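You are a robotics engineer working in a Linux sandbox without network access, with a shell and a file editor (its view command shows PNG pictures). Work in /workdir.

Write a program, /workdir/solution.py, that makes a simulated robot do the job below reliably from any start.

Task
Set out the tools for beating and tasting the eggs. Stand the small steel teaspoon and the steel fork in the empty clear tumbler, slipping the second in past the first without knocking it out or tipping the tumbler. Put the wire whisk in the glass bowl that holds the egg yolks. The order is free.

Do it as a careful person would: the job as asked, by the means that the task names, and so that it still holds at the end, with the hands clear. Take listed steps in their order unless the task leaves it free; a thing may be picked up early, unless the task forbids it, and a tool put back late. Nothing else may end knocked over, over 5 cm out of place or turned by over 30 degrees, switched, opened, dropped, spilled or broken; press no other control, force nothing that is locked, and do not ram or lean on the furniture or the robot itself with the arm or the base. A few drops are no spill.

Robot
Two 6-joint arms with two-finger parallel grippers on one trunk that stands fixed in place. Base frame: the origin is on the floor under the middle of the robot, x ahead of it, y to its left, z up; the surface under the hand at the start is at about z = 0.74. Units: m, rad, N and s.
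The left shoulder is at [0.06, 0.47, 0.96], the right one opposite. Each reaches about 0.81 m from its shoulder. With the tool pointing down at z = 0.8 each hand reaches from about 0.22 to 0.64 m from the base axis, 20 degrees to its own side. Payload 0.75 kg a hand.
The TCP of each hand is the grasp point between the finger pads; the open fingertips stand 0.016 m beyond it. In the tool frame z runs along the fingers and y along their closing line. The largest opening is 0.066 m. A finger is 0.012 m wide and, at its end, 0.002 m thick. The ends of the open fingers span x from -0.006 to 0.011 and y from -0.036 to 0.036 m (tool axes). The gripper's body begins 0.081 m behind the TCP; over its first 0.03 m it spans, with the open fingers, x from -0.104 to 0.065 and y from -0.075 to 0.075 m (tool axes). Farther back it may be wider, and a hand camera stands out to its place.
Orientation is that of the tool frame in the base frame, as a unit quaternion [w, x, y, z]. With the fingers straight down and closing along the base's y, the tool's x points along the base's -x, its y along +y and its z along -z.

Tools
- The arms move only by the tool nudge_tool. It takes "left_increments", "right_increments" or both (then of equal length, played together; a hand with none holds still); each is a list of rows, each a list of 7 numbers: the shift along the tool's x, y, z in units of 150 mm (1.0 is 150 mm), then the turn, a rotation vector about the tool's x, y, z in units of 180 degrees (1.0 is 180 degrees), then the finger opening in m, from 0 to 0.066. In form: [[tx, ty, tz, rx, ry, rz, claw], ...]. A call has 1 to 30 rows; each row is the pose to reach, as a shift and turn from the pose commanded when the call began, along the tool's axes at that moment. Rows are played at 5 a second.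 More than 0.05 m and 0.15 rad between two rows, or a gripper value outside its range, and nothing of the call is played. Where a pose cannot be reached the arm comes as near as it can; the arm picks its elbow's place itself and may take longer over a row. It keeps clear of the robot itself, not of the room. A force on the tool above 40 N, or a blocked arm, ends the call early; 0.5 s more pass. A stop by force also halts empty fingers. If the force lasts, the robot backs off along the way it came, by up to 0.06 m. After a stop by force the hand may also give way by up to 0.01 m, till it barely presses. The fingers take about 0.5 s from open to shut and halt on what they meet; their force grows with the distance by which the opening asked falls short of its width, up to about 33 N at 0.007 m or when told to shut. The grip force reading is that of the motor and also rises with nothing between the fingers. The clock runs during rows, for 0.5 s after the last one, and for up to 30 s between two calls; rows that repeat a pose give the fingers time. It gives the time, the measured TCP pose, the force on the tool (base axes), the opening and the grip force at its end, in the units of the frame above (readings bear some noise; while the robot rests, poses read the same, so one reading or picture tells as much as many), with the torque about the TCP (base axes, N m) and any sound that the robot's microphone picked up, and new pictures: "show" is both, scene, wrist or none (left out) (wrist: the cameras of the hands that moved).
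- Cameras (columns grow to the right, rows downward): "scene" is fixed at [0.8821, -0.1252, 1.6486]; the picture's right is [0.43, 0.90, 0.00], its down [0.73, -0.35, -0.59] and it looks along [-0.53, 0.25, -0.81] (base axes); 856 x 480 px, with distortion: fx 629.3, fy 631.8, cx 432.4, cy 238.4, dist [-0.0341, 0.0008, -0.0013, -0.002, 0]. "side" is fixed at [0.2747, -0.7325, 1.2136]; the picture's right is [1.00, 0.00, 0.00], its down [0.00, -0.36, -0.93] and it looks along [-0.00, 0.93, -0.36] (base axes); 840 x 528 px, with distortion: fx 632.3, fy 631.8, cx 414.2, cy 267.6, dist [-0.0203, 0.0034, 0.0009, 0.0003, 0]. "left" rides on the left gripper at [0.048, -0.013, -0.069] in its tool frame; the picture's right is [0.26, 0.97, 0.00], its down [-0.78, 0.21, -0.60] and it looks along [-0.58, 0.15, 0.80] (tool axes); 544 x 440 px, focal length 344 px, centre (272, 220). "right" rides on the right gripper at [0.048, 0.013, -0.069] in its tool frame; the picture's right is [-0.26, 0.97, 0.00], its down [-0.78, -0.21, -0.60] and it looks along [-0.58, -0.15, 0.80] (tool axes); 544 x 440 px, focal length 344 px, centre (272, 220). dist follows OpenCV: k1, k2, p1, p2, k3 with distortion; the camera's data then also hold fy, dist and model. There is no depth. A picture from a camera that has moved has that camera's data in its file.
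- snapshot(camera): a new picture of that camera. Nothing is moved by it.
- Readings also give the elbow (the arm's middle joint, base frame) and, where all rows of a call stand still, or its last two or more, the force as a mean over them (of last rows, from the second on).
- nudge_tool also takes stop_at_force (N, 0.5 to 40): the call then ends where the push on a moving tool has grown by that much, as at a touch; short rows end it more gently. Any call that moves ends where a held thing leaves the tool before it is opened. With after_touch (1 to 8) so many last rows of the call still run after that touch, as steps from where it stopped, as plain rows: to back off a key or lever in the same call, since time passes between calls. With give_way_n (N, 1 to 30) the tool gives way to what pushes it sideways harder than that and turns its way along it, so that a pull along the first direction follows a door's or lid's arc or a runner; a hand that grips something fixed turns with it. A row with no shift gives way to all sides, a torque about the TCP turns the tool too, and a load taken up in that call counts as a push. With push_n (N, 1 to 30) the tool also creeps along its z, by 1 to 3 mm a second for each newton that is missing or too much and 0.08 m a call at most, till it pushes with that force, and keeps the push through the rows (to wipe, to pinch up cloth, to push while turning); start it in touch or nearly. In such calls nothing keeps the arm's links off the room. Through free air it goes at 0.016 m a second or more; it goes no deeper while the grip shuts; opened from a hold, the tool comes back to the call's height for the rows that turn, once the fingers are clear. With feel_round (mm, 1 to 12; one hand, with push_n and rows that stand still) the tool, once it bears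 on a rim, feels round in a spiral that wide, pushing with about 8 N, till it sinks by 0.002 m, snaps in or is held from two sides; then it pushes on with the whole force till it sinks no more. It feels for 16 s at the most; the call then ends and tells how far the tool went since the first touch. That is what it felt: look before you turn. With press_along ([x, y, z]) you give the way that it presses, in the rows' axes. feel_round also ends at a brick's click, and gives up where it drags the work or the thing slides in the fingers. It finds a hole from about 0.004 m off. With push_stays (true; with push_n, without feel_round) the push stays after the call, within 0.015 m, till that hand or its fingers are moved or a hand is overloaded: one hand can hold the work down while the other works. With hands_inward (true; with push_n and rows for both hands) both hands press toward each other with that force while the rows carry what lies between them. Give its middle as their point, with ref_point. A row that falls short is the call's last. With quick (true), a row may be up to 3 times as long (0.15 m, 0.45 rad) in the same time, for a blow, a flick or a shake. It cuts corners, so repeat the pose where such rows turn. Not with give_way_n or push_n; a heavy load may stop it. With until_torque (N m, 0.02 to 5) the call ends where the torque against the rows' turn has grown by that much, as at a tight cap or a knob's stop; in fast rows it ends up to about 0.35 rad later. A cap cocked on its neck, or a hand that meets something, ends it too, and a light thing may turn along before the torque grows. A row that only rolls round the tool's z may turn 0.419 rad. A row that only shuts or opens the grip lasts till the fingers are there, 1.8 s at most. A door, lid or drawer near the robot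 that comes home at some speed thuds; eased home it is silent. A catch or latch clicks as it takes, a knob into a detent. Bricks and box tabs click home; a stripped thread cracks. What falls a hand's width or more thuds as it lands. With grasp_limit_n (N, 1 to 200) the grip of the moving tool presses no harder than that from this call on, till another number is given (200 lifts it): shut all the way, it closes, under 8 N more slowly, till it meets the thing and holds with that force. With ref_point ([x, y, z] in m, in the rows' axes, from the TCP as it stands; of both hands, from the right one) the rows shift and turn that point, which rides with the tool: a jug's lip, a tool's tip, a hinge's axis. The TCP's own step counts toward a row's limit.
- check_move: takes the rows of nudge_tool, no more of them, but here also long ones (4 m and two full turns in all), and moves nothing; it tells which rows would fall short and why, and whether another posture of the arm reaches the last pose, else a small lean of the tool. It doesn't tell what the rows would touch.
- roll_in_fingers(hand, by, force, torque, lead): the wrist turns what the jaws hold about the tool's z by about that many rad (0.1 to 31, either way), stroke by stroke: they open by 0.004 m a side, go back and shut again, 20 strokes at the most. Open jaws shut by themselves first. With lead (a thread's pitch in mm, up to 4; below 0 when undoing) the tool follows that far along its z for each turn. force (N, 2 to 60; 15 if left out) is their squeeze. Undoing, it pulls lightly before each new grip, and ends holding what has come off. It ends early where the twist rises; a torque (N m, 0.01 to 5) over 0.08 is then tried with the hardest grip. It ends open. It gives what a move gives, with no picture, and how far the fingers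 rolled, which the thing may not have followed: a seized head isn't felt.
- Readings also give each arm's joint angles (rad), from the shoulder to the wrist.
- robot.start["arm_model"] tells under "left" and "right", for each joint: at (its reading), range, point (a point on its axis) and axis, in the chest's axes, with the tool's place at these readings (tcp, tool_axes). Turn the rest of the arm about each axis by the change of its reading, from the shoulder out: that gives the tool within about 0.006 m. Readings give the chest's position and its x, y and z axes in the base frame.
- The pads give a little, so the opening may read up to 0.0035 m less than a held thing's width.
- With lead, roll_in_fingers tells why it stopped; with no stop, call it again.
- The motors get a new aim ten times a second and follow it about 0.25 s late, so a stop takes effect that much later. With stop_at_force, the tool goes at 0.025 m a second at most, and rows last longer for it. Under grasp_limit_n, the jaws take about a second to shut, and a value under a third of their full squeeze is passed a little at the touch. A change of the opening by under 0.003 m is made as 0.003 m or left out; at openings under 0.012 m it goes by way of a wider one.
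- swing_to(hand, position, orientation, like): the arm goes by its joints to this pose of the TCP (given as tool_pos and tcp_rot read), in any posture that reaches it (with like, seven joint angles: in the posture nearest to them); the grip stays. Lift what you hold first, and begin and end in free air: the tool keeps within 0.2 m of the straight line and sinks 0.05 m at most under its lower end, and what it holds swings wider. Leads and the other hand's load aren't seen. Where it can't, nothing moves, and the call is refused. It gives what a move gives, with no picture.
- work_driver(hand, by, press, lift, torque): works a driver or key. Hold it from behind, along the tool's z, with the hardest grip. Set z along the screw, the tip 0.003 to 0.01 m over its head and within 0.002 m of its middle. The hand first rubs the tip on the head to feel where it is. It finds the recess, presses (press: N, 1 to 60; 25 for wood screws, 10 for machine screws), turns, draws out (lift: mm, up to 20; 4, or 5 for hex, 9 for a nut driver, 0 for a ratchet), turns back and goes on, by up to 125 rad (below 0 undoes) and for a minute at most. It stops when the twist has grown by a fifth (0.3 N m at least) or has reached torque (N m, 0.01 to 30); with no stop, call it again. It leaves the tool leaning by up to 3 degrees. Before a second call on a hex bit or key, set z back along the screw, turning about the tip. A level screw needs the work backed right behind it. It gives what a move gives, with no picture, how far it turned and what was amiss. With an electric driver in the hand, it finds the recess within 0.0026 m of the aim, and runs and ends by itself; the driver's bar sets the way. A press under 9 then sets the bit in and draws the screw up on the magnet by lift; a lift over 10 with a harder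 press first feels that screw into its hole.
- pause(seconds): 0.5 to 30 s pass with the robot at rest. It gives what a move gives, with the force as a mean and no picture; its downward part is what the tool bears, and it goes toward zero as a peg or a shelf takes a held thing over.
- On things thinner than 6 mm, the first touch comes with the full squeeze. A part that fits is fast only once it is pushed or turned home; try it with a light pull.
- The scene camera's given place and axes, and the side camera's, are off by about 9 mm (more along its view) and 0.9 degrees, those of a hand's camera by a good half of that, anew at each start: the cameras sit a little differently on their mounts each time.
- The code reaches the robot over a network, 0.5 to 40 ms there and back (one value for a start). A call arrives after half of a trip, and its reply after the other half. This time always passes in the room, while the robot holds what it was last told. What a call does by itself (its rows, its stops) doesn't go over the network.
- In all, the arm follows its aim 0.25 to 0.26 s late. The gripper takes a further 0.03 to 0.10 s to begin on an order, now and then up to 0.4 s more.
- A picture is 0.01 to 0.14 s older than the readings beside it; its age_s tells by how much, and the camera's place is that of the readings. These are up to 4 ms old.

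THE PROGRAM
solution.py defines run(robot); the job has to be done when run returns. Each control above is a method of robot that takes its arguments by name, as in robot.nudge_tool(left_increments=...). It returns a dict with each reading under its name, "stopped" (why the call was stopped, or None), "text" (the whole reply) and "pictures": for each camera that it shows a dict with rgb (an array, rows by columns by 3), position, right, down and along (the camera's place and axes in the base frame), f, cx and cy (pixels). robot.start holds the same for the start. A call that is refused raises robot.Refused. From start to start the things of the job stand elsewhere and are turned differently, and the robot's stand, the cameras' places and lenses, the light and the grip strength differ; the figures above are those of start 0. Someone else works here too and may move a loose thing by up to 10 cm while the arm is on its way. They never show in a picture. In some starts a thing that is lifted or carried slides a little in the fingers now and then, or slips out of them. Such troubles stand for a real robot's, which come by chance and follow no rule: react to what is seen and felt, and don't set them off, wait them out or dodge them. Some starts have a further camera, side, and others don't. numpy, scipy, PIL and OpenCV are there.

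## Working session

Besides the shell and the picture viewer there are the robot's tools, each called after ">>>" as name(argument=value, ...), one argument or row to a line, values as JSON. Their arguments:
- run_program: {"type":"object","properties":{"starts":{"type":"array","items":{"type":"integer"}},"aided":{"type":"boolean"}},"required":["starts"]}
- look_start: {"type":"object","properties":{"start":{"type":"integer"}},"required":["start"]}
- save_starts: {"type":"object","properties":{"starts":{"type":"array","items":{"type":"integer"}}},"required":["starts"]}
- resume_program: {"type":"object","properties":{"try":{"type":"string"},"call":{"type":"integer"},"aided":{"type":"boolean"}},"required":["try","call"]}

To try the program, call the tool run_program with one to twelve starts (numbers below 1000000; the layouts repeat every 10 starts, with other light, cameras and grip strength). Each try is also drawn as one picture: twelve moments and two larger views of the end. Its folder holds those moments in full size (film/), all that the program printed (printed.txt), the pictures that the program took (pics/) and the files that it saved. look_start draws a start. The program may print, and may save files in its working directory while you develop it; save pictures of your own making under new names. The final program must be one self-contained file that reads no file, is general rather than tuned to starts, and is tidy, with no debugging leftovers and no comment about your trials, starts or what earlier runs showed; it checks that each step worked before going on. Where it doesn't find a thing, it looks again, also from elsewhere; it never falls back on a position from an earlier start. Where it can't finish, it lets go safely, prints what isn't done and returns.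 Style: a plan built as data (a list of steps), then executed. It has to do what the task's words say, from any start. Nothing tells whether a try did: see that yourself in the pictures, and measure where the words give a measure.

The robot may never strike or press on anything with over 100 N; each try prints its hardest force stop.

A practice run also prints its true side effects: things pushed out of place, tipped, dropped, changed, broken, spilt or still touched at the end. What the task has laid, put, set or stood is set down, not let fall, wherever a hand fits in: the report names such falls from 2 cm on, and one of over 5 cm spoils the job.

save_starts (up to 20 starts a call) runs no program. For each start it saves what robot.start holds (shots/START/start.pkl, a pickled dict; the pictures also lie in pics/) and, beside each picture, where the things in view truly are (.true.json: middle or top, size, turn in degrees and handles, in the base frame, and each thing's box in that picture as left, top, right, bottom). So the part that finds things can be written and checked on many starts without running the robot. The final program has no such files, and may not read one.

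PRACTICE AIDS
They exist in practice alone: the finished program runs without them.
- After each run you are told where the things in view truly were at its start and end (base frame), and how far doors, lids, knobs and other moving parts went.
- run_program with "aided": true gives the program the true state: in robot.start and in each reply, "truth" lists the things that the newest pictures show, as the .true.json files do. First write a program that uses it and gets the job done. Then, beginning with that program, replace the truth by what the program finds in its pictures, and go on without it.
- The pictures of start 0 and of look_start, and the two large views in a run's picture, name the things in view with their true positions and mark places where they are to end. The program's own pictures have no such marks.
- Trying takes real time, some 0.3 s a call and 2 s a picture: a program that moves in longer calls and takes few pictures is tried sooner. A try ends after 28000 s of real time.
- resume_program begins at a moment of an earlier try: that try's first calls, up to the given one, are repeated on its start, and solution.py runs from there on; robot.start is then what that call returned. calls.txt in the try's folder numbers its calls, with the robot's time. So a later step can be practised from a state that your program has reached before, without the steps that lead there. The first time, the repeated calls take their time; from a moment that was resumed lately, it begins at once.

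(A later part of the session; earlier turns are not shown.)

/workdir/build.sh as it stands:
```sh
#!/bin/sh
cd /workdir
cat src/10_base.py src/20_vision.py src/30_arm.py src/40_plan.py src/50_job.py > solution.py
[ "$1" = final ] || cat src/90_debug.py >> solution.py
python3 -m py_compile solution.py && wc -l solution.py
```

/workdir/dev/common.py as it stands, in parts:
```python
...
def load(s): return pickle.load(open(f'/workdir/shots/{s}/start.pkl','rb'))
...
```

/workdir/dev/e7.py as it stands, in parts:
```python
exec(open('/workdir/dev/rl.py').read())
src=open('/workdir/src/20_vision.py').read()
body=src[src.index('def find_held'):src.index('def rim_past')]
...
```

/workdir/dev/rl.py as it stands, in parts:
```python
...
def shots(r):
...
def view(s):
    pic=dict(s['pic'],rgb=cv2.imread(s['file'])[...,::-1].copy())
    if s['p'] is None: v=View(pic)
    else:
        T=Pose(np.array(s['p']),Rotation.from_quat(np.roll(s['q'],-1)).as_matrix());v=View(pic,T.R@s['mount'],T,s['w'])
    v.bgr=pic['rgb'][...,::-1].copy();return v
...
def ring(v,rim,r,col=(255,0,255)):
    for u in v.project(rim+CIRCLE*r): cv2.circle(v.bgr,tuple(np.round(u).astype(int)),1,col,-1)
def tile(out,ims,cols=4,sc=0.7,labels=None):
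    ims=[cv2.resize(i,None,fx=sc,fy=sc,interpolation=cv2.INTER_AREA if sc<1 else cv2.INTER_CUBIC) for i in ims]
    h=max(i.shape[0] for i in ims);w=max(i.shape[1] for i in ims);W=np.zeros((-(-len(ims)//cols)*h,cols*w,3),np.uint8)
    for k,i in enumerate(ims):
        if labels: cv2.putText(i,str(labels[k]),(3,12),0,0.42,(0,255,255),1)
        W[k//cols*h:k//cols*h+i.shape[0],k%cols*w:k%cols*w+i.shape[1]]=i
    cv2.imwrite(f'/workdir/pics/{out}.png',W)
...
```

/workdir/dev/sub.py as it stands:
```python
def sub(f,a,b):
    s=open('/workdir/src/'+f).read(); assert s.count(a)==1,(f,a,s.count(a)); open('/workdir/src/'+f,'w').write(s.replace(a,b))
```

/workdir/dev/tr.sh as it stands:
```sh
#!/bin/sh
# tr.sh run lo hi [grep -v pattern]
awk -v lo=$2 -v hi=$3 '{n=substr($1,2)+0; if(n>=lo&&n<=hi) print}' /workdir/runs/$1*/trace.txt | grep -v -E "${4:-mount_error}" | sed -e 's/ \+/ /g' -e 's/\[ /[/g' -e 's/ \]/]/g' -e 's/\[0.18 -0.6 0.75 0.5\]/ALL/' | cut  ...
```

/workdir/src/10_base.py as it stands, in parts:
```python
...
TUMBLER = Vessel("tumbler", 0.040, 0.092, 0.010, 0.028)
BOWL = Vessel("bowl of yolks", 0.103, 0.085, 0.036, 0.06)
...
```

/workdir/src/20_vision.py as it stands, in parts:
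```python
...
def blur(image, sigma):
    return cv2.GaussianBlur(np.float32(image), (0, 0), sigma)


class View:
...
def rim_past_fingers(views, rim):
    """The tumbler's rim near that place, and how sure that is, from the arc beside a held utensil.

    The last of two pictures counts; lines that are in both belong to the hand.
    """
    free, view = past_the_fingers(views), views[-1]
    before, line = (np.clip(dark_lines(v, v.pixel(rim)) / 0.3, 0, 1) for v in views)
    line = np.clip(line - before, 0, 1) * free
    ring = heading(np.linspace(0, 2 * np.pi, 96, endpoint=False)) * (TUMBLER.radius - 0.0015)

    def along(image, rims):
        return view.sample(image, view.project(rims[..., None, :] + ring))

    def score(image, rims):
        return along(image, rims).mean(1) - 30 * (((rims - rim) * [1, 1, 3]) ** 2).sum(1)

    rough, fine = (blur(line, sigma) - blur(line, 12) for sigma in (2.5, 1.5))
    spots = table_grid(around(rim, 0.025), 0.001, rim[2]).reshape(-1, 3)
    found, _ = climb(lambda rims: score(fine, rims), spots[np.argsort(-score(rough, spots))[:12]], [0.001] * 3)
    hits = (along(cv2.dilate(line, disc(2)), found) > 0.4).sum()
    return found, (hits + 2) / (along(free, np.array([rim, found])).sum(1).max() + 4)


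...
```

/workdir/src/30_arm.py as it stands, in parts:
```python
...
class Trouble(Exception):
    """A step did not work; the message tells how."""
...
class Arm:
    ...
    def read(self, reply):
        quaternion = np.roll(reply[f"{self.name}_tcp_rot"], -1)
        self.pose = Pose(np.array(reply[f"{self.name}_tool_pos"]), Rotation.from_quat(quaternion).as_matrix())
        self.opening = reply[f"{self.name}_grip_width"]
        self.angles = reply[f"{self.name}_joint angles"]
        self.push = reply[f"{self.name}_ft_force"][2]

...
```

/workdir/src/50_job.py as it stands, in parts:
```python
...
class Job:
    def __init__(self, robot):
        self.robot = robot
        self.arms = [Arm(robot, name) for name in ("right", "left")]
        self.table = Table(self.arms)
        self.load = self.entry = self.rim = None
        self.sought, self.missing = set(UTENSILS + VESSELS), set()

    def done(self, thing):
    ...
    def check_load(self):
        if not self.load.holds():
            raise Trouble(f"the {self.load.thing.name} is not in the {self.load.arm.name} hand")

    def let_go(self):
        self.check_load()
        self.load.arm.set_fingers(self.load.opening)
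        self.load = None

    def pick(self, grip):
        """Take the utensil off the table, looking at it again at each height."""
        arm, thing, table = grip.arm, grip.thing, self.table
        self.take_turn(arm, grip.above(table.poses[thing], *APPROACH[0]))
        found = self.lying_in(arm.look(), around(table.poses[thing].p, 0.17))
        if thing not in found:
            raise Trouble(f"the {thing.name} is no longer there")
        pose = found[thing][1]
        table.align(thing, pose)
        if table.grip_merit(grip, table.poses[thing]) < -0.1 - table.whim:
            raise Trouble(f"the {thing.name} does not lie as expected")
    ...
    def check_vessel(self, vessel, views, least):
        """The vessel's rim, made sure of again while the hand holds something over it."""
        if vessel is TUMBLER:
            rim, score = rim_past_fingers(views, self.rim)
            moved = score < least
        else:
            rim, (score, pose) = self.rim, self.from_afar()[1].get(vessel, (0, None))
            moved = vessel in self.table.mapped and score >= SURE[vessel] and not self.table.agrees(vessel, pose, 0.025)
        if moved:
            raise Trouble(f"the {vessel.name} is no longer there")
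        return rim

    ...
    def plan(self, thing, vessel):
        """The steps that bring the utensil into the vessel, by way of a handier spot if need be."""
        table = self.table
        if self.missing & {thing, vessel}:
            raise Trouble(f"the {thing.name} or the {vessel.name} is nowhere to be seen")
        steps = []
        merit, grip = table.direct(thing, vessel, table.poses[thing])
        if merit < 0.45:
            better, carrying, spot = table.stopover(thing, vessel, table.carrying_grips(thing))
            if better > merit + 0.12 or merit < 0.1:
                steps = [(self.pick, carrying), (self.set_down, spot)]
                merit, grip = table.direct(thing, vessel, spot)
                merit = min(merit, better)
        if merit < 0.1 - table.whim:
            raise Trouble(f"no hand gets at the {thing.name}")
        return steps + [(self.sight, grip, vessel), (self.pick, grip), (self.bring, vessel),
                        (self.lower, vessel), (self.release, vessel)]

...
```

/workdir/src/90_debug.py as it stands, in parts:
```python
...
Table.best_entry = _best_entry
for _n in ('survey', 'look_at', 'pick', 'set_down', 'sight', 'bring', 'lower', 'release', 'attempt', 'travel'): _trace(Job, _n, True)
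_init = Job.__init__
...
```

```bash
cd /workdir && export OMP_NUM_THREADS=1 && grep -h -A2 "held_at(G(\w* whisk s=0.24" runs/0{19,20,21}*/trace.txt | grep -o "set_fingers.* w=[0-9.]*" | grep -o "w=.*" | sort | uniq -c | tr '\n' ' '
```

```text
      3 w=0.0194       3 w=0.0195       6 w=0.0196       2 w=0.0197       4 w=0.0198 
```

```bash
cd /workdir && export OMP_NUM_THREADS=1 && cat > /tmp/p.py <<'EOF'
exec(open('/workdir/dev/sub.py').read())
sub('20_vision.py','''    The last of two pictures counts; lines that are in both belong to the hand.
''','''    The last of two pictures counts; lines that are in both belong to the hand. Where the fingers
    hide the rim, the answer is None.
''')
sub('20_vision.py','''    rough, fine = (blur(line, sigma) - blur(line, 12) for sigma in (2.5, 1.5))
''','''    if along(free, rim).sum() < 8:
        return None
    rough, fine = (blur(line, sigma) - blur(line, 12) for sigma in (2.5, 1.5))
''')
sub('50_job.py','''        if vessel is TUMBLER:
            rim, score = rim_past_fingers(views, self.rim)
            moved = score < least
''','''        if near := vessel is TUMBLER and rim_past_fingers(views, self.rim):
            rim, score = near
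            moved = score < least
''')
sub('50_job.py','''    def pick(self, grip):
        """Take the utensil off the table, looking at it again at each height."""
''','''    def grasp(self, grip):
        """Take hold of the utensil on the table, looking at it again at each height."""
''')
sub('50_job.py','''        self.check_load()
        arm.lift(0.07)
        self.check_load()
''','''        self.check_load()

    def check_seat(self):
        """A handle that is held by its faces, or by its broad end, would swivel when it is stood up."""
        arm, thing = self.load.arm, self.load.thing
        if not 0.5 * thing.gauge < arm.opening < thing.gauge + 0.0013 and self.regrasps[thing] < 3:
            self.regrasps[thing] += 1
            self.let_go()
            raise Trouble(f"the {thing.name} sits badly in the fingers")

    def lift(self):
        self.load.arm.lift(0.07)
        self.check_load()
''')
sub('50_job.py','''        self.load = self.entry = self.rim = None
''','''        self.load = self.entry = self.rim = None
        self.regrasps = Counter()
''')
sub('50_job.py','''steps = [(self.pick, carrying), (self.set_down, spot)]''','''steps = [(self.grasp, carrying), (self.lift,), (self.set_down, spot)]''')
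sub('50_job.py','''        return steps + [(self.sight, grip, vessel), (self.pick, grip), (self.bring, vessel),
                        (self.lower, vessel), (self.release, vessel)]''','''        return steps + [(self.sight, grip, vessel), (self.grasp, grip), (self.check_seat,), (self.lift,),
                        (self.bring, vessel), (self.lower, vessel), (self.release, vessel)]''')
sub('90_debug.py',"'look_at', 'pick', 'set_down'","'look_at', 'grasp', 'set_down'")
EOF
python3 /tmp/p.py; grep -n "pick" dev/an.py; cat dev/an.py; grep -h "rim_past_fingers" runs/02[01]*/trace.txt | sed 's/.*, \([0-9.]*\)) .*/\1/' | sort -n | tr '\n' ' '
```

```text
3:    out=[];cur=None;first={};last={};step=None;n_pick=0;n_look=0
6:        m=re.search(r'\] +(pick|set_down|sight|bring|lower|release|survey)\((.*)',l)
9:            if step=='pick': cur=m.group(2).split()[1];n_pick+=1
22:    print(d[-12:],f"picks {n_pick} looks {n_look} whisk {1000*(dd[0]*np.cos(y)+dd[1]*np.sin(y)):.0f} z{w[0][2]} t{w[1]:.0f} |",'; '.join(out[:14]))
import sys,re,glob,numpy as np
for d in sorted(glob.glob(f'/workdir/runs/{sys.argv[1]}*')):
    out=[];cur=None;first={};last={};step=None;n_pick=0;n_look=0
    for l in open(d+'/trace.txt'):
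        n=l.split()[0][1:]
        m=re.search(r'\] +(pick|set_down|sight|bring|lower|release|survey)\((.*)',l)
        if m:
            step=m.group(1)
            if step=='pick': cur=m.group(2).split()[1];n_pick+=1
        n_look+='look_at(' in l
        m=re.search(r'TRUE (\w+)[ a-z]* \[(.*?)\] yaw (\S+) tilt (\S+)',l)
        if m:
            k=m.group(1);p=np.array(eval(m.group(2)));tilt=float(m.group(4)) if m.group(4)!='None' else 0
            if k in last:
                dp=np.linalg.norm(p-last[k][0])*1000
                own=k==cur and step not in('sight','survey')
                if k in('tumbler','glass') or (not own and not(step in('lower','release') and k!='whisk' and cur!='whisk') and dp>5): out.append(f"{n}:{step}/{cur[:2] if cur else ''} {k[:3]} {dp:.0f}mm t{tilt:.0f}")
                if own and last[k][0][2]-p[2]>0.03 and step in('release',): out.append(f'{n}:FALL {k}')
            last[k]=(p,tilt,m.group(3));first.setdefault(k,p)
        if 'SOUND' in l: out.append(f'{n}:SOUND')
    w,b=last['whisk'],last['glass'];y=np.radians(float(w[2]));dd=w[0]-b[0]
    print(d[-12:],f"picks {n_pick} looks {n_look} whisk {1000*(dd[0]*np.cos(y)+dd[1]*np.sin(y)):.0f} z{w[0][2]} t{w[1]:.0f} |",'; '.join(out[:14]))
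0.500 0.500 0.500 0.500 0.500 0.500 0.500 0.500 0.500 0.500 0.500 0.500 0.725 0.726 0.757 0.778 0.798 0.800 0.802 0.805 0.816 0.824 0.839 0.850 0.872 0.872 0.873 0.876 0.882 0.884 0.887 0.889 0.892 0.892 0.894 0.900 0.920 0.922 0.924 0.927 0.927 0.932 0.937 0.939 0.939 0.943 0.944 0.944 0.944 0.952 0.953 0.958 0.962 0.966 0.975 0.979 0.999 1.024 1.028 
```

```bash
cd /workdir && sed -i "s/(pick|set_down/(pick|grasp|set_down/; s/if step=='pick'/if step in('pick','grasp')/" dev/an.py && ./build.sh
```

```text
1563 solution.py
```

>>> run_program(
  starts=[35,36,28,29,33,38],
  aided=true,
)

```text
start 35: the program ran to its end; ended at 271 s after 198 calls; force stops 0; side effects: none; picture: runs/024_start35/film.png
truly, at the start (base frame, m): teaspoon middle [0.419, -0.021, 0.747], turned 111.0 degrees; tumbler top [0.319, 0.069, 0.752], turned 171.0 degrees; fork middle [0.353, -0.142, 0.751], turned -171.0 degrees; whisk middle [0.36, -0.22, 0.767], turned 0.0 degrees; glass bowl middle [0.583, 0.271, 0.783], turned 0.0 degrees; tumbler middle [0.319, 0.069, 0.786], turned 171.0 degrees; clean paper towel middle [0.378, 0.255, 0.74], its own corners [[0.264, 0.14, 0.74], [0.492, 0.14, 0.74], [0.492, 0.37, 0.74], [0.264, 0.37, 0.74]], 100% lying open; burnt crumb middle [0.256, 0.27, 0.743], turned 95.0 degrees; stained paper towel middle [0.358, 0.288, 0.741], its own corners [[0.233, 0.173, 0.74], [0.483, 0.175, 0.741], [0.482, 0.403, 0.74], [0.23, 0.401, 0.74]], 100% lying open; piece of mozzarella middle [0.573, -0.041, 0.754], turned 114.0 degrees; basil leaf middle [0.604, -0.059, 0.752], turned 140.0 degrees; piece of mozzarella middle [0.62, -0.091, 0.754], turned 71.0 degrees; egg yolk middle [0.557, 0.26, 0.749]; piece of mozzarella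 middle [0.594, 0.025, 0.754], turned 167.0 degrees; piece of mozzarella middle [0.634, -0.023, 0.754], turned 160.0 degrees; margherita pizza middle [0.64, -0.025, 0.75], turned 40.0 degrees
truly, at the end (base frame, m): teaspoon middle [0.319, 0.098, 0.816], turned -140.0 degrees; tumbler top [0.319, 0.069, 0.752], turned 171.0 degrees; fork middle [0.306, 0.097, 0.83], turned -67.0 degrees; whisk middle [0.565, 0.297, 0.828], turned 3.0 degrees; glass bowl middle [0.617, 0.284, 0.783], turned -6.0 degrees; cast-iron skillet middle [0.36, 0.62, 0.783], turned 73.0 degrees; bacon rasher middle [0.33, 0.507, 0.764]; bacon rasher middle [0.318, 0.55, 0.765]; bacon rasher middle [0.347, 0.586, 0.765]; bacon rasher middle [0.4, 0.525, 0.765]; cling film middle [0.537, 0.461, 0.817], turned -7.0 degrees; round wooden board middle [0.345, 0.558, 0.748], turned 20.0 degrees; bacon rasher middle [0.361, 0.625, 0.764]; basting brush middle [0.639, 0.493, 0.837], turned -11.0 degrees; sauce tub middle [0.571, 0.457, 0.785], turned -7.0 degrees; stained paper towel middle [0.358, 0.288, 0.741], its own corners [[0.233, 0.173, 0.74], [0.483, 0.175, 0.741], [0.482, 0.403, 0.74], [0.23, 0.401, 0.74]], 100% lying open
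END calls=198 t=271 cpu=27

start 36: the program ran to its end; ended at 500 s after 354 calls; force stops 0; side effects: none; picture: runs/024_start36/film.png
truly, at the start (base frame, m): teaspoon middle [0.357, -0.058, 0.747], turned -160.0 degrees; tumbler top [0.366, 0.078, 0.752], turned -123.0 degrees; fork middle [0.39, -0.12, 0.751], turned 0.0 degrees; whisk middle [0.36, -0.22, 0.767], turned 0.0 degrees; glass bowl middle [0.583, 0.271, 0.783], turned 0.0 degrees; tumbler middle [0.366, 0.078, 0.786], turned -123.0 degrees; clean paper towel middle [0.378, 0.255, 0.74], its own corners [[0.264, 0.14, 0.74], [0.492, 0.14, 0.74], [0.492, 0.37, 0.74], [0.264, 0.37, 0.74]], 100% lying open; burnt crumb middle [0.256, 0.27, 0.743], turned 95.0 degrees; stained paper towel middle [0.358, 0.288, 0.741], its own corners [[0.233, 0.173, 0.74], [0.483, 0.175, 0.741], [0.482, 0.403, 0.74], [0.23, 0.401, 0.74]], 100% lying open; egg yolk middle [0.557, 0.26, 0.749]; piece of mozzarella middle [0.594, 0.025, 0.754], turned 167.0 degrees; piece of mozzarella middle [0.573, -0.041, 0.754], turned 114.0 degrees; egg yolk middle [0.599, 0.272, 0.749]; cling film middle [0.537, 0.461, 0.817], turned -7.0 degrees; basil leaf middle [0.604, -0.059, 0.752], turned 140.0 degrees; piece of mozzarella middle [0.659, 0.041, 0.754], turned 3.0 degrees
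truly, at the end (base frame, m): teaspoon middle [0.372, 0.107, 0.817], turned -145.0 degrees; tumbler top [0.366, 0.078, 0.752], turned -123.0 degrees; fork middle [0.368, 0.109, 0.83], turned -97.0 degrees; whisk middle [0.547, 0.299, 0.827], turned -39.0 degrees; glass bowl middle [0.586, 0.268, 0.783], turned 2.0 degrees; cast-iron skillet middle [0.36, 0.62, 0.783], turned 73.0 degrees; bacon rasher middle [0.318, 0.55, 0.765]; bacon rasher middle [0.33, 0.507, 0.764]; bacon rasher middle [0.347, 0.586, 0.765]; bacon rasher middle [0.4, 0.525, 0.765]; round wooden board middle [0.345, 0.558, 0.748], turned 20.0 degrees; bacon rasher middle [0.361, 0.625, 0.764]; cling film middle [0.537, 0.461, 0.817], turned -7.0 degrees; basting brush middle [0.639, 0.493, 0.837], turned -11.0 degrees; sauce tub middle [0.571, 0.457, 0.785], turned -7.0 degrees; stained paper towel middle [0.358, 0.288, 0.741], its own corners [[0.233, 0.173, 0.74], [0.483, 0.176, 0.741], [0.482, 0.404, 0.74], [0.23, 0.401, 0.74]], 100% lying open
[15] teaspoon: the teaspoon is no longer there
[103] teaspoon: the right arm was stopped: stopped in row 2 (right hand): the held thing left the tool; the commanded pose is now the me
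[233] whisk: something holds the whisk up
[260] whisk: the whisk does not lie as expected
END calls=354 t=500 cpu=56

start 28: the program ran to its end; ended at 665 s after 467 calls; force stops 0; side effects: none; picture: runs/024_start28/film.png
truly, at the start (base frame, m): teaspoon middle [0.396, -0.049, 0.747], turned 169.0 degrees; tumbler top [0.417, 0.053, 0.752], turned 165.0 degrees; fork middle [0.44, -0.12, 0.751], turned 0.0 degrees; whisk middle [0.477, -0.342, 0.767], turned 89.0 degrees; glass bowl middle [0.633, 0.271, 0.783], turned 0.0 degrees; tumbler middle [0.417, 0.053, 0.786], turned 165.0 degrees; burnt crumb middle [0.306, 0.27, 0.743], turned 95.0 degrees; clean paper towel middle [0.428, 0.255, 0.74], its own corners [[0.314, 0.14, 0.74], [0.542, 0.14, 0.74], [0.542, 0.37, 0.74], [0.314, 0.37, 0.74]], 100% lying open; stained paper towel middle [0.408, 0.288, 0.741], its own corners [[0.283, 0.173, 0.74], [0.533, 0.175, 0.741], [0.532, 0.403, 0.74], [0.28, 0.401, 0.74]], 100% lying open; plain pizza base middle [0.69, -0.33, 0.75], turned 80.0 degrees; pizza pan middle [0.69, -0.33, 0.747], turned 0.0 degrees; piece of mozzarella middle [0.67, -0.091, 0.754], turned 71.0 degrees; egg yolk middle [0.607, 0.26, 0.749]; piece of mozzarella middle [0.623, -0.041, 0.754], turned 114.0 degrees; basil leaf middle [0.654, -0.059, 0.752], turned 140.0 degrees; piece of mozzarella middle [0.644, 0.025, 0.754], turned 167.0 degrees
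truly, at the end (base frame, m): teaspoon middle [0.435, 0.075, 0.815], turned 179.0 degrees; tumbler top [0.417, 0.053, 0.752], turned 166.0 degrees; fork middle [0.408, 0.084, 0.831], turned -81.0 degrees; whisk middle [0.593, 0.27, 0.827], turned -10.0 degrees; glass bowl middle [0.645, 0.268, 0.783], turned 2.0 degrees; bacon rasher middle [0.368, 0.55, 0.765]; bacon rasher middle [0.38, 0.507, 0.764]; cast-iron skillet middle [0.41, 0.62, 0.783], turned 73.0 degrees; bacon rasher middle [0.397, 0.586, 0.765]; round wooden board middle [0.395, 0.558, 0.748], turned 20.0 degrees; bacon rasher middle [0.45, 0.525, 0.765]; bacon rasher middle [0.411, 0.625, 0.764]; cling film middle [0.587, 0.461, 0.817], turned -7.0 degrees; basting brush middle [0.689, 0.493, 0.837], turned -11.0 degrees; stained paper towel middle [0.408, 0.288, 0.741], its own corners [[0.283, 0.173, 0.74], [0.533, 0.175, 0.741], [0.532, 0.403, 0.74], [0.28, 0.401, 0.74]], 100% lying open; sauce tub middle [0.621, 0.457, 0.785], turned -7.0 degrees
[24] teaspoon: the teaspoon is no longer there
[142] fork: the right arm was stopped: stopped in row 5 (right hand): the held thing left the tool; the commanded pose is now the measur
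[171] fork: the right arm was stopped: stopped in row 5 (right hand): the held thing left the tool; the commanded pose is now the measur
[178] fork: the way into the tumbler is not as expected
[266] whisk: the whisk does not lie as expected
[317] whisk: the whisk does not lie as expected
[371] whisk: the whisk does not lie as expected
END calls=467 t=665 cpu=88

start 29: the program ran to its end; ended at 412 s after 279 calls; force stops 0; side effects: none; picture: runs/024_start29/film.png
truly, at the start (base frame, m): teaspoon middle [0.277, 0.008, 0.747], turned 160.0 degrees; tumbler top [0.42, 0.05, 0.752], turned 0.0 degrees; fork middle [0.441, -0.133, 0.751], turned -88.0 degrees; whisk middle [0.306, -0.319, 0.767], turned -84.0 degrees; glass bowl middle [0.583, 0.271, 0.783], turned 0.0 degrees; tumbler middle [0.42, 0.05, 0.786], turned 0.0 degrees; burnt crumb middle [0.256, 0.27, 0.743], turned 95.0 degrees; clean paper towel middle [0.378, 0.255, 0.74], its own corners [[0.264, 0.14, 0.74], [0.492, 0.14, 0.74], [0.492, 0.37, 0.74], [0.264, 0.37, 0.74]], 100% lying open; stained paper towel middle [0.358, 0.288, 0.741], its own corners [[0.233, 0.173, 0.74], [0.483, 0.175, 0.741], [0.482, 0.403, 0.74], [0.23, 0.401, 0.74]], 100% lying open; piece of mozzarella middle [0.573, -0.041, 0.754], turned 114.0 degrees; basil leaf middle [0.604, -0.059, 0.752], turned 140.0 degrees; piece of mozzarella middle [0.62, -0.091, 0.754], turned 71.0 degrees; piece of mozzarella middle [0.594, 0.025, 0.754], turned 167.0 degrees
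truly, at the end (base frame, m): teaspoon middle [0.442, 0.068, 0.815], turned 170.0 degrees; tumbler top [0.42, 0.05, 0.752], turned 0.0 degrees; fork middle [0.414, 0.082, 0.831], turned -88.0 degrees; whisk middle [0.53, 0.262, 0.827], turned -1.0 degrees; glass bowl middle [0.583, 0.271, 0.783], turned 0.0 degrees; cast-iron skillet middle [0.36, 0.62, 0.783], turned 73.0 degrees; bacon rasher middle [0.318, 0.55, 0.765]; bacon rasher middle [0.33, 0.507, 0.764]; bacon rasher middle [0.347, 0.586, 0.765]; bacon rasher middle [0.4, 0.525, 0.765]; round wooden board middle [0.345, 0.558, 0.748], turned 20.0 degrees; bacon rasher middle [0.361, 0.625, 0.764]; cling film middle [0.537, 0.461, 0.817], turned -7.0 degrees; basting brush middle [0.639, 0.493, 0.837], turned -11.0 degrees; sauce tub middle [0.571, 0.457, 0.785], turned -7.0 degrees; stained paper towel middle [0.358, 0.288, 0.741], its own corners [[0.233, 0.173, 0.74], [0.483, 0.175, 0.741], [0.482, 0.403, 0.74], [0.23, 0.401, 0.74]], 100% lying open
[50] teaspoon: the teaspoon is no longer there
END calls=279 t=412 cpu=72

start 33: the program ran to its end; ended at 901 s after 454 calls; force stops 1, the hardest at 40 N; side effects: none; picture: runs/024_start33/film.png
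truly, at the start (base frame, m): teaspoon middle [0.32, -0.009, 0.747], turned -2.0 degrees; tumbler top [0.287, 0.132, 0.752], turned 169.0 degrees; fork middle [0.352, -0.078, 0.751], turned -15.0 degrees; whisk middle [0.345, -0.273, 0.767], turned 30.0 degrees; glass bowl middle [0.583, 0.321, 0.783], turned 0.0 degrees; tumbler middle [0.287, 0.132, 0.786], turned 169.0 degrees; clean paper towel middle [0.378, 0.305, 0.74], its own corners [[0.264, 0.19, 0.74], [0.492, 0.19, 0.74], [0.492, 0.42, 0.74], [0.264, 0.42, 0.74]], 100% lying open; burnt crumb middle [0.256, 0.32, 0.743], turned 95.0 degrees; stained paper towel middle [0.358, 0.338, 0.741], its own corners [[0.233, 0.223, 0.74], [0.483, 0.225, 0.741], [0.482, 0.453, 0.74], [0.23, 0.451, 0.74]], 100% lying open; piece of mozzarella middle [0.594, 0.075, 0.754], turned 167.0 degrees; piece of mozzarella middle [0.573, 0.009, 0.754], turned 114.0 degrees; egg yolk middle [0.557, 0.31, 0.749]; basil leaf middle [0.604, -0.009, 0.752], turned 140.0 degrees; piece of mozzarella middle [0.634, 0.027, 0.754], turned 160.0 degrees; piece of mozzarella middle [0.659, 0.091, 0.754], turned 3.0 degrees; margherita pizza middle [0.64, 0.025, 0.75], turned 40.0 degrees
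truly, at the end (base frame, m): teaspoon middle [0.258, 0.135, 0.816], turned -54.0 degrees; tumbler top [0.287, 0.132, 0.752], turned 170.0 degrees; fork middle [0.256, 0.127, 0.83], turned 9.0 degrees; whisk middle [0.53, 0.319, 0.826], turned 0.0 degrees; glass bowl middle [0.583, 0.321, 0.783], turned 0.0 degrees; bacon rasher middle [0.33, 0.557, 0.764]; bacon rasher middle [0.318, 0.6, 0.765]; cast-iron skillet middle [0.36, 0.67, 0.783], turned 73.0 degrees; cling film middle [0.537, 0.511, 0.817], turned -7.0 degrees; bacon rasher middle [0.4, 0.575, 0.765]; bacon rasher middle [0.347, 0.636, 0.765]; round wooden board middle [0.345, 0.608, 0.748], turned 20.0 degrees; bacon rasher middle [0.361, 0.675, 0.764]; basting brush middle [0.639, 0.543, 0.837], turned -11.0 degrees; stained paper towel middle [0.358, 0.338, 0.741], its own corners [[0.233, 0.223, 0.74], [0.483, 0.225, 0.741], [0.482, 0.453, 0.74], [0.23, 0.451, 0.74]], 100% lying open; burnt crumb middle [0.256, 0.32, 0.743], turned 95.0 degrees
[44] teaspoon: the right arm was stopped: stopped in row 7 (right hand): the held thing left the tool; the commanded pose is now the me
[83] teaspoon: the teaspoon or the tumbler is nowhere to be seen
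[120] teaspoon: the teaspoon or the tumbler is nowhere to be seen
[177] teaspoon: the left arm was stopped: stopped in row 4 (left hand): the force on the tool passed its limit at 40 N (the readings are
[280] fork: it is not clear what the tumbler holds
[309] teaspoon: the teaspoon or the tumbler is nowhere to be seen
END calls=454 t=901 cpu=238

start 38: the program ran to its end; ended at 425 s after 294 calls; force stops 0; side effects: none; picture: runs/024_start38/film.png
truly, at the start (base frame, m): teaspoon middle [0.396, -0.049, 0.747], turned 169.0 degrees; tumbler top [0.417, 0.053, 0.752], turned 165.0 degrees; fork middle [0.44, -0.12, 0.751], turned 0.0 degrees; whisk middle [0.477, -0.342, 0.767], turned 89.0 degrees; glass bowl middle [0.633, 0.271, 0.783], turned 0.0 degrees; tumbler middle [0.417, 0.053, 0.786], turned 165.0 degrees; burnt crumb middle [0.306, 0.27, 0.743], turned 95.0 degrees; piece of mozzarella middle [0.623, -0.041, 0.754], turned 114.0 degrees; clean paper towel middle [0.428, 0.255, 0.74], its own corners [[0.314, 0.14, 0.74], [0.542, 0.14, 0.74], [0.542, 0.37, 0.74], [0.314, 0.37, 0.74]], 100% lying open; basil leaf middle [0.654, -0.059, 0.752], turned 140.0 degrees; piece of mozzarella middle [0.67, -0.091, 0.754], turned 71.0 degrees; stained paper towel middle [0.408, 0.288, 0.741], its own corners [[0.283, 0.173, 0.74], [0.533, 0.175, 0.741], [0.532, 0.403, 0.74], [0.28, 0.401, 0.74]], 100% lying open; piece of mozzarella middle [0.644, 0.025, 0.754], turned 167.0 degrees; piece of mozzarella middle [0.684, -0.023, 0.754], turned 160.0 degrees; plain pizza base middle [0.69, -0.33, 0.75], turned 80.0 degrees; margherita pizza middle [0.69, -0.025, 0.75], turned 40.0 degrees
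truly, at the end (base frame, m): teaspoon middle [0.433, 0.075, 0.814], turned 179.0 degrees; tumbler top [0.417, 0.053, 0.752], turned 165.0 degrees; fork middle [0.411, 0.084, 0.831], turned -85.0 degrees; whisk middle [0.586, 0.284, 0.827], turned -19.0 degrees; glass bowl middle [0.635, 0.27, 0.783], turned 0.0 degrees; bacon rasher middle [0.368, 0.55, 0.765]; bacon rasher middle [0.38, 0.507, 0.764]; cast-iron skillet middle [0.41, 0.62, 0.783], turned 73.0 degrees; bacon rasher middle [0.397, 0.586, 0.765]; round wooden board middle [0.395, 0.558, 0.748], turned 20.0 degrees; bacon rasher middle [0.45, 0.525, 0.765]; bacon rasher middle [0.411, 0.625, 0.764]; cling film middle [0.587, 0.461, 0.817], turned -7.0 degrees; basting brush middle [0.689, 0.493, 0.837], turned -11.0 degrees; stained paper towel middle [0.408, 0.288, 0.741], its own corners [[0.283, 0.173, 0.74], [0.533, 0.175, 0.741], [0.532, 0.403, 0.74], [0.28, 0.401, 0.74]], 100% lying open; sauce tub middle [0.621, 0.457, 0.785], turned -7.0 degrees
[43] teaspoon: the right arm was stopped: stopped in row 5 (right hand): the held thing left the tool; the commanded pose is now the me
[94] teaspoon: the teaspoon is no longer there
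[193] whisk: the whisk is no longer there
[289] whisk: it is not clear what the bowl of yolks holds
END calls=294 t=425 cpu=68
```

```bash
cd /workdir && cp solution.py data/solution_024.py && python3 dev/an.py 024; grep -n "bring\|lower(\|release(" runs/024_start35/trace.txt | tail -3
```

```text
/024_start28 picks 14 looks 9 whisk -51 z0.827 t22 | 462:lower/wh gla 11mm t0
/024_start29 picks 6 looks 13 whisk -53 z0.828 t24 | 
/024_start33 picks 6 looks 91 whisk -53 z0.826 t24 | 
/024_start35 picks 4 looks 1 whisk -51 z0.829 t21 | 191:lower/wh gla 7mm t2; 192:lower/wh gla 15mm t0; 193:lower/wh gla 16mm t0
/024_start36 picks 9 looks 4 whisk -50 z0.827 t22 | 225:bring/wh tea 15mm t73; 349:lower/wh gla 4mm t0
/024_start38 picks 8 looks 9 whisk -49 z0.827 t23 | 93:grasp/te whi 86mm t0
243:[179 244s]  bring(bowl of yolks)
250:[184 252s]  lower(bowl of yolks)
268:[193 262s]  release(bowl of yolks)
```

```bash
cd /workdir && sh dev/tr.sh 024_start35 145 200 'mount_error|refit|travel' | cut -c1-190
```

```text
[145 201s] right.touch_down p=[0.446 -0.066 0.76] lag=[-1. -2. 4.] w=0.0173 F=[-3.2, -3.3, 5.5] (0.757, 0.035)
[146 203s] TRUE whisk [0.44, -0.104, 0.767] yaw -102.0 tilt 0
[146 203s] right.set_fingers p=[0.449 -0.067 0.76] lag=[2. -4. 5.] w=0.0449 F=[2.4, 1.5, 6.0] (0.045)
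[147 204s] sight(G(left whisk s=0.240 a=32 r=0 k=0), bowl of yolks)
[147 204s] best_entry -> (1.000, E(az0))
[150 213s] left.steer p=[0.432 0.276 1.008] lag=[0. 2. 9.] w=0.066 F=[1.7, -0.4, 6.8] err [2.44 -0.664 4.58] 0.9deg
[151 214s] find_vessel(bowl of yolks, [0.495 0.197 0.655 0.357]) -> ([0.607 0.285 0.831], 0.714) [0.1s]
[151 214s] shows_yolks([0.607 0.285 0.831]) -> True [0.0s]
[151 214s] align bowl of yolks None offset [35. 16. 0.]
[151 214s] grasp(G(left whisk s=0.240 a=32 r=0 k=0))
[153 219s] identify((whisk), [0.292 -0.286 0.632 0.054]) -> {whisk:(0.657, <[0.437 -0.067 0.732] yaw-107 sl0>)} [0.8s]
[153 219s] align whisk None offset [10. 66. 0.]
[155 223s] left.set_fingers p=[0.481 0.087 0.869] lag=[-2. 1. 2.] w=0.0451 F=[4.7, -2.6, 5.3] (0.045)
[156 224s] left.steer p=[0.482 0.085 0.858] lag=[0. 3. 5.] w=0.0451 F=[3.8, -2.1, 5.3] err [1.714 1.666 2.864] 0.3deg
[157 225s] left.steer p=[0.479 0.079 0.839] lag=[-0. 2. 4.] w=0.0451 F=[0.9, -0.3, 5.5] err [-0.372 -0.467 -1.271] 0.4deg
[158 226s] left.steer p=[0.476 0.076 0.824] lag=[-2. 3. 2.] w=0.0451 F=[-6.7, 5.4, 4.4] err [-1.958 0.899 -2.007] 0.6deg
[159 227s] left.steer p=[0.478 0.072 0.812] lag=[-1. 4. 2.] w=0.0451 F=[0.4, 1.0, 3.8] err [0.857 0.566 0.257] 0.2deg
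[160 228s] left.steer p=[0.477 0.068 0.8] lag=[-2. 4. 4.] w=0.0451 F=[-1.4, 1.8, 5.3] err [-0.129 0.532 1.821] 0.2deg
[162 229s] left.steer p=[0.467 0.056 0.786] lag=[-3. 5. 1.] w=0.0451 F=[-16.8, 13.0, 4.0] err [-1.5 0.84 -2.239] 0.9deg
[163 230s] left.steer p=[0.459 0.044 0.776] lag=[-5. 5. 1.] w=0.0451 F=[-14.0, 12.5, 5.4] err [-1.3 0.279 -0.379] 0.1deg
[164 231s] left.steer p=[0.453 0.032 0.766] lag=[-4. 5. 1.] w=0.0451 F=[-14.3, 13.6, 5.4] err [0.399 -0.081 0.182] 0.1deg
[166 233s] left.steer p=[0.452 0.01 0.765] lag=[-3. 5. 0.] w=0.0451 F=[-18.7, 16.1, 4.6] err [1.29 -0.287 -0.6] 0.6deg
[176 240s] left.touch_down p=[0.453 0.009 0.75] lag=[-2. 3. 4.] w=0.0445 F=[-18.6, 17.2, 8.6] (0.756, 0.016)
[177 241s] held_at(G(left whisk s=0.240 a=32 r=0 k=0), <[0.421 -0.103 0.723] yaw-105 sl) -> G(left whisk s=0.249 a=34 r=0 k=0) [0.0s]
[178 243s] left.set_fingers p=[0.454 0.009 0.749] lag=[-2. 3. 3.] w=0.0201 F=[-2.1, 3.2, 7.3] (0.000, 0.000)
[179 244s] TRUE whisk [0.432, -0.1, 0.803] yaw -102.0 tilt 2
[179 244s] bring(bowl of yolks)
[180 250s] TRUE whisk [0.537, 0.285, 0.962] yaw 1.0 tilt 29
[182 252s] TRUE whisk [0.539, 0.292, 0.926] yaw 2.0 tilt 27
[182 252s] left.steer p=[0.433 0.287 0.972] lag=[-1. -0. -6.] w=0.0199 F=[14.6, -8.5, 0.7] err [-0.141 1.72 -0.002] 0.3deg
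[184 252s] find_vessel(tumbler, ALL) -> ([0.322 0.129 0.838], 0.854) [0.3s]
[184 252s] find_vessel(bowl of yolks, ALL) -> ([0.587 0.312 0.843], 0.751) [0.1s]
[184 252s] lower(bowl of yolks)
[186 255s] TRUE whisk [0.543, 0.292, 0.919] yaw 2.0 tilt 25
[186 255s] left.steer p=[0.434 0.286 0.963] lag=[-0. 1. 4.] w=0.0199 F=[4.9, -3.7, 4.7] err [1.457 0.92 10.698] 1.5deg
[187 256s] TRUE whisk [0.54, 0.292, 0.892] yaw 2.0 tilt 26
[187 256s] left.steer p=[0.433 0.285 0.936] lag=[-0. 1. 8.] w=0.0199 F=[1.8, -0.3, 6.6] err [-0.144 0.12 4.098] 0.7deg
[189 257s] find_vessel(tumbler, ALL) -> ([0.322 0.129 0.838], 0.875) [0.3s]
[189 257s] find_vessel(bowl of yolks, ALL) -> ([0.586 0.314 0.84], 0.755) [0.1s]
[190 258s] TRUE whisk [0.541, 0.292, 0.867] yaw 2.0 tilt 27
[190 258s] left.steer p=[0.434 0.284 0.913] lag=[-1. 0. 8.] w=0.0199 F=[2.0, -1.6, 5.9] err [-0.408 -0.88 0.698] 0.4deg
[191 260s] TRUE whisk [0.544, 0.288, 0.856] yaw 2.0 tilt 25
[191 260s] TRUE glass bowl [0.586, 0.277, 0.784] yaw -7.0 tilt 2
[191 260s] left.steer p=[0.436 0.281 0.898] lag=[-3. -3. 9.] w=0.0199 F=[-1.9, -2.6, 7.1] err [-1.691 -3.78 0.748] 0.8deg
[192 261s] TRUE whisk [0.552, 0.295, 0.84] yaw 2.0 tilt 24
[192 261s] TRUE glass bowl [0.601, 0.28, 0.783] yaw -6.0 tilt 0
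[192 261s] left.steer p=[0.443 0.286 0.88] lag=[-6. -3. 7.] w=0.0199 F=[-8.6, 0.5, 6.2] err [-3.527 0.82 -2.202] 0.6deg
[193 262s] TRUE whisk [0.566, 0.297, 0.834] yaw 3.0 tilt 22
[193 262s] TRUE glass bowl [0.617, 0.284, 0.783] yaw -6.0 tilt 0
[193 262s] left.steer p=[0.456 0.286 0.87] lag=[-9. -1. 4.] w=0.0201 F=[-15.1, 4.1, 2.3] err [-2.141 1.22 -3.002] 0.3deg
[193 262s] release(bowl of yolks)
[194 263s] TRUE whisk [0.565, 0.297, 0.829] yaw 3.0 tilt 21
[194 263s] left.set_fingers p=[0.46 0.289 0.87] lag=[-5. 1. 4.] w=0.0449 F=[-9.6, 4.0, 3.1] (0.045)
[195 266s] left.steer p=[0.457 0.289 0.994] lag=[-1. 2. -12.] w=0.0449 F=[0.7, 1.5, -8.8] err [3.677 0.625 -16.088] 1.7deg
[196 267s] left.set_fingers p=[0.457 0.289 0.995] lag=[-1. 1. -11.] w=0.066 F=[5.6, -2.0, -4.8] (0.066)
[197 268s] find_vessel(bowl of yolks, [0.567 0.245 0.647 0.325]) -> ([0.621 0.287 0.838], 0.690) [0.1s]
[197 268s] find_leaning(whisk, bowl of yolks, [0.621 0.287 0.838], 0.000) -> (0.845, <[0.568 0.322 0.825] yaw6 sl-24>) [0.3s]
```

```bash
cd /workdir && sh dev/tr.sh 024_start36 218 240 'mount_error|refit|travel' | cut -c1-190; echo; sh dev/tr.sh 024_start28 452 470 'mount_error|refit|travel' | cut -c1-190
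```

```text
[221 316s] left.touch_down p=[0.275 -0.072 0.757] lag=[-4. 4. 4.] w=0.0461 F=[-1.2, -0.4, 11.3] (0.756, 0.016)
[222 317s] held_at(G(left whisk s=0.240 a=2 r=0 k=0), <[0.359 -0.13 0.74] yaw-34 sl2>) -> G(left whisk s=0.240 a=3 r=0 k=0) [0.0s]
[223 318s] TRUE whisk [0.353, -0.116, 0.768] yaw -32.0 tilt 8
[223 318s] left.set_fingers p=[0.278 -0.072 0.757] lag=[-1. 4. 4.] w=0.0181 F=[-7.9, 21.4, 7.8] (0.000, 0.000)
[224 320s] TRUE whisk [0.351, -0.108, 0.805] yaw -32.0 tilt 7
[224 320s] bring(bowl of yolks)
[225 324s] TRUE teaspoon [0.372, 0.107, 0.817] yaw -145.0 tilt 73
[225 324s] TRUE fork [0.368, 0.109, 0.83] yaw -97.0 tilt 58
[225 324s] TRUE whisk [0.445, 0.256, 0.909] yaw -20.0 tilt 88
[227 326s] TRUE whisk [0.448, 0.255, 0.884] yaw -19.0 tilt 89
[227 326s] left.steer p=[0.427 0.252 0.968] lag=[-1. -4. 21.] w=0.0172 F=[5.9, -4.7, 23.3] err [0.898 -2.357 13.197] 1.6deg
[229 327s] find_vessel(tumbler, ALL) -> ([0.357 0.076 0.82], 0.833) [0.3s]
[229 327s] find_vessel(bowl of yolks, ALL) -> ([0.576 0.247 0.82], 0.767) [0.1s]
[229 327s] lower(bowl of yolks)
[231 330s] left.steer p=[0.426 0.254 0.94] lag=[-0. -5. 26.] w=0.0168 F=[4.3, -3.6, 25.2] err [0.596 -0.957 4.897] 0.6deg
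[232 331s] TRUE whisk [0.445, 0.26, 0.886] yaw -20.0 tilt 88
[233 332s] TRUE whisk [0.445, 0.262, 0.922] yaw 53.0 tilt 90
[233 332s] PRINT whisk: something holds the whisk up
[233 332s] attempt(whisk, bowl of yolks)
[234 332s] find_vessel(tumbler, ALL) -> ([0.357 0.074 0.821], 0.833) [0.3s]
[234 332s] find_vessel(bowl of yolks, ALL) -> ([0.574 0.249 0.818], 0.762) [0.1s]
[234 332s] identify((whisk), ALL) -> {} [1.0s]
[234 332s] stopover(whisk, bowl of yolks, ((1.000, G(left whisk s=0.240 a=3 r=0 k=0)))) -> (0.164, G(left whisk s=0.240 a=3 r=0 k=0), <[0.355 -0.125 0.74] yaw-30 sl0>) [0.3s]
[234 332s] set_down(<[0.355 -0.125 0.74] yaw-30 sl0>)
[235 339s] TRUE whisk [0.316, -0.097, 0.813] yaw -27.0 tilt 27
[236 340s] TRUE whisk [0.318, -0.099, 0.803] yaw -27.0 tilt 22
[236 340s] left.steer p=[0.266 -0.072 0.806] lag=[-1. 1. 5.] w=0.0158 F=[2.0, -7.4, 5.0] err [-0.144 -0.177 0.151] 0.2deg
[237 341s] TRUE whisk [0.318, -0.1, 0.791] yaw -27.0 tilt 16
[237 341s] left.steer p=[0.266 -0.072 0.789] lag=[-2. 2. 4.] w=0.0158 F=[-1.7, 3.2, 4.8] err [-0.788 0.746 -1.298] 0.3deg
[238 342s] TRUE whisk [0.32, -0.101, 0.783] yaw -26.0 tilt 11
[238 342s] left.steer p=[0.268 -0.074 0.775] lag=[-1. 2. 5.] w=0.0158 F=[-1.0, 1.6, 4.6] err [0.768 0.369 1.053] 0.4deg
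[240 343s] TRUE whisk [0.32, -0.101, 0.78] yaw -26.0 tilt 10

[453 646s] find_vessel(tumbler, ALL) -> ([0.389 0.046 0.827], 1.000) [0.4s]
[453 646s] find_vessel(bowl of yolks, ALL) -> ([0.618 0.256 0.833], 0.932) [0.1s]
[453 646s] lower(bowl of yolks)
[455 648s] TRUE whisk [0.568, 0.277, 0.909] yaw -9.0 tilt 29
[455 648s] left.steer p=[0.473 0.288 0.954] lag=[-2. -1. -5.] w=0.0195 F=[10.3, -4.3, 3.4] err [-0.825 1.079 8.022] 1.0deg
[456 649s] TRUE whisk [0.567, 0.277, 0.891] yaw -10.0 tilt 29
[456 649s] left.steer p=[0.472 0.288 0.935] lag=[-3. -0. 5.] w=0.0195 F=[2.6, -1.9, 6.4] err [-1.224 1.196 9.722] 1.1deg
[458 650s] find_vessel(tumbler, ALL) -> ([0.39 0.046 0.827], 0.979) [0.4s]
[458 650s] find_vessel(bowl of yolks, ALL) -> ([0.617 0.257 0.831], 0.930) [0.1s]
[459 652s] TRUE whisk [0.569, 0.276, 0.862] yaw -10.0 tilt 30
[459 652s] left.steer p=[0.475 0.287 0.907] lag=[-3. 0. 6.] w=0.0195 F=[4.5, -1.2, 5.8] err [0.328 0.381 1.222] 0.5deg
[460 653s] TRUE whisk [0.571, 0.274, 0.843] yaw -10.0 tilt 30
[460 653s] left.steer p=[0.477 0.285 0.889] lag=[-3. -0. 4.] w=0.0195 F=[-0.6, 0.6, 4.1] err [-0.605 -0.449 -1.928] 0.4deg
[461 654s] TRUE whisk [0.575, 0.274, 0.826] yaw -10.0 tilt 31
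[461 654s] left.steer p=[0.482 0.286 0.873] lag=[-8. 1. 0.] w=0.0195 F=[-19.5, 7.7, 1.9] err [-4.607 1.186 -3.578] 0.9deg
[462 655s] TRUE whisk [0.594, 0.269, 0.831] yaw -10.0 tilt 24
[462 655s] TRUE glass bowl [0.644, 0.268, 0.783] yaw 2.0 tilt 0
[462 655s] left.steer p=[0.497 0.282 0.867] lag=[-10. 0. 0.] w=0.0195 F=[-18.6, 7.0, 2.9] err [-1.443 -0.68 0.122] 0.4deg
[462 655s] release(bowl of yolks)
[463 656s] TRUE whisk [0.593, 0.27, 0.827] yaw -10.0 tilt 22
[463 656s] left.set_fingers p=[0.5 0.281 0.867] lag=[-6. 0. 1.] w=0.0445 F=[-16.0, 6.7, 0.2] (0.045)
[464 659s] left.steer p=[0.499 0.282 0.988] lag=[-1. -0. -18.] w=0.0445 F=[-1.9, 2.4, -9.3] err [5.132 -0.488 -18.834] 2.1deg
[465 661s] left.set_fingers p=[0.498 0.281 0.99] lag=[-1. -1. -16.] w=0.0655 F=[6.2, -1.8, -3.7] (0.066)
[466 661s] find_vessel(bowl of yolks, [0.592 0.219 0.672 0.299]) -> ([0.642 0.256 0.838], 0.790) [0.1s]
[466 661s] find_leaning(whisk, bowl of yolks, [0.642 0.256 0.838], -0.175) -> (0.738, <[0.592 0.27 0.848] yaw-8 sl-22>) [0.3s]
```

```bash
cd /workdir && export OMP_NUM_THREADS=1 && sh dev/tr.sh 024_start36 196 224 'mount_error|travel' | cut -c1-170 | tail -22; cat > /tmp/v.py <<'EOF'
exec(open('/workdir/dev/rl.py').read())
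ims=[];L=[]
S=shots('024_start36')
for n in (212,222,226):
    s=min((s for s in S if s['cam']=='left'),key=lambda s:abs(s['n']-n-0.1));ims.append(view(s).bgr);L.append(f"36:{s['n']}")
S=shots('024_start35')
for n in (151,188,197):
    s=min((s for s in S if s['cam']=='left'),key=lambda s:abs(s['n']-n-0.1));v=view(s)
    ring(v,np.array([0.607,0.285,0.831]),BOWL.radius);t=s['truth']['glass bowl']['centre'];ring(v,np.r_[t[:2],0.825],BOWL.radius,(0,255,0))
    ims.append(v.bgr);L.append(f"35:{s['n']}")
tile('m1',ims,3,0.9,L)
EOF
rm -f pics/m1.png; python3 /tmp/v.py
```

```text
[201 298s] identify((whisk), [0.193 -0.285 0.533 0.055]) -> {whisk:(0.862, <[0.354 -0.132 0.738] yaw-34 sl0>)} [0.8s]
[201 298s] align whisk None offset [-7. -0. 0.]
[202 300s] left.set_fingers p=[0.233 -0.039 0.871] lag=[1. 0. 5.] w=0.045 F=[2.0, -3.1, 4.4] (0.045)
[203 301s] left.steer p=[0.234 -0.042 0.856] lag=[-0. 2. 4.] w=0.045 F=[-2.7, 7.6, 4.0] err [-1.648 1.567 -1.499] 0.4deg
[204 302s] left.steer p=[0.235 -0.045 0.843] lag=[-3. 4. 2.] w=0.045 F=[-8.0, 21.4, 1.2] err [-2.497 2.034 -1.698] 0.5deg
[205 302s] left.steer p=[0.239 -0.05 0.83] lag=[-3. 4. 1.] w=0.045 F=[-7.7, 21.6, 1.6] err [-0.145 0.3 -0.796] 0.1deg
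[206 304s] left.steer p=[0.243 -0.055 0.818] lag=[-2. 3. 2.] w=0.045 F=[-7.0, 20.7, 1.8] err [1.506 -0.833 0.605] 0.6deg
[207 305s] left.steer p=[0.243 -0.055 0.803] lag=[-2. 6. 1.] w=0.045 F=[-8.0, 21.9, 2.9] err [-0.542 2.434 -0.494] 0.4deg
[208 305s] refit(whisk, <[0.354 -0.132 0.738] yaw-34 sl0>) -> (0.924, <[0.353 -0.129 0.737] yaw-33 sl-1>) [0.1s]
[209 306s] left.steer p=[0.251 -0.063 0.792] lag=[-3. 4. 1.] w=0.045 F=[-10.0, 25.4, 2.5] err [-1.337 -1.207 -0.058] 0.6deg
[210 307s] left.steer p=[0.26 -0.068 0.78] lag=[-3. 3. 1.] w=0.045 F=[-11.2, 27.0, 1.7] err [0.325 -0.613 0.084] 0.4deg
[211 308s] left.steer p=[0.268 -0.073 0.768] lag=[-3. 4. 0.] w=0.045 F=[-11.2, 27.9, 2.9] err [-0.012 0.68 -0.874] 0.2deg
[212 309s] refit(whisk, <[0.353 -0.129 0.737] yaw-33 sl-1>) -> (0.941, <[0.357 -0.129 0.739] yaw-35 sl2>) [0.1s]
[213 310s] left.steer p=[0.27 -0.07 0.756] lag=[-6. 5. -11.] w=0.045 F=[8.7, -26.1, -1.9] err [-3.058 1.548 -11.] 1.7deg
[214 311s] left.steer p=[0.271 -0.07 0.756] lag=[-8. 6. -11.] w=0.0454 F=[6.5, -22.6, 1.7] err [-2.458 1.148 -0.1] 0.7deg
[221 316s] left.touch_down p=[0.275 -0.072 0.757] lag=[-4. 4. 4.] w=0.0461 F=[-1.2, -0.4, 11.3] (0.756, 0.016)
[222 317s] refit(whisk, <[0.357 -0.129 0.739] yaw-35 sl2>) -> (0.956, <[0.359 -0.13 0.74] yaw-34 sl2>) [0.1s]
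[222 317s] held_at(G(left whisk s=0.240 a=2 r=0 k=0), <[0.359 -0.13 0.74] yaw-34 sl2>) -> G(left whisk s=0.240 a=3 r=0 k=0) [0.0s]
[223 318s] TRUE whisk [0.353, -0.116, 0.768] yaw -32.0 tilt 8
[223 318s] left.set_fingers p=[0.278 -0.072 0.757] lag=[-1. 4. 4.] w=0.0181 F=[-7.9, 21.4, 7.8] (0.000, 0.000)
[224 320s] TRUE whisk [0.351, -0.108, 0.805] yaw -32.0 tilt 7
[224 320s] bring(bowl of yolks)
```

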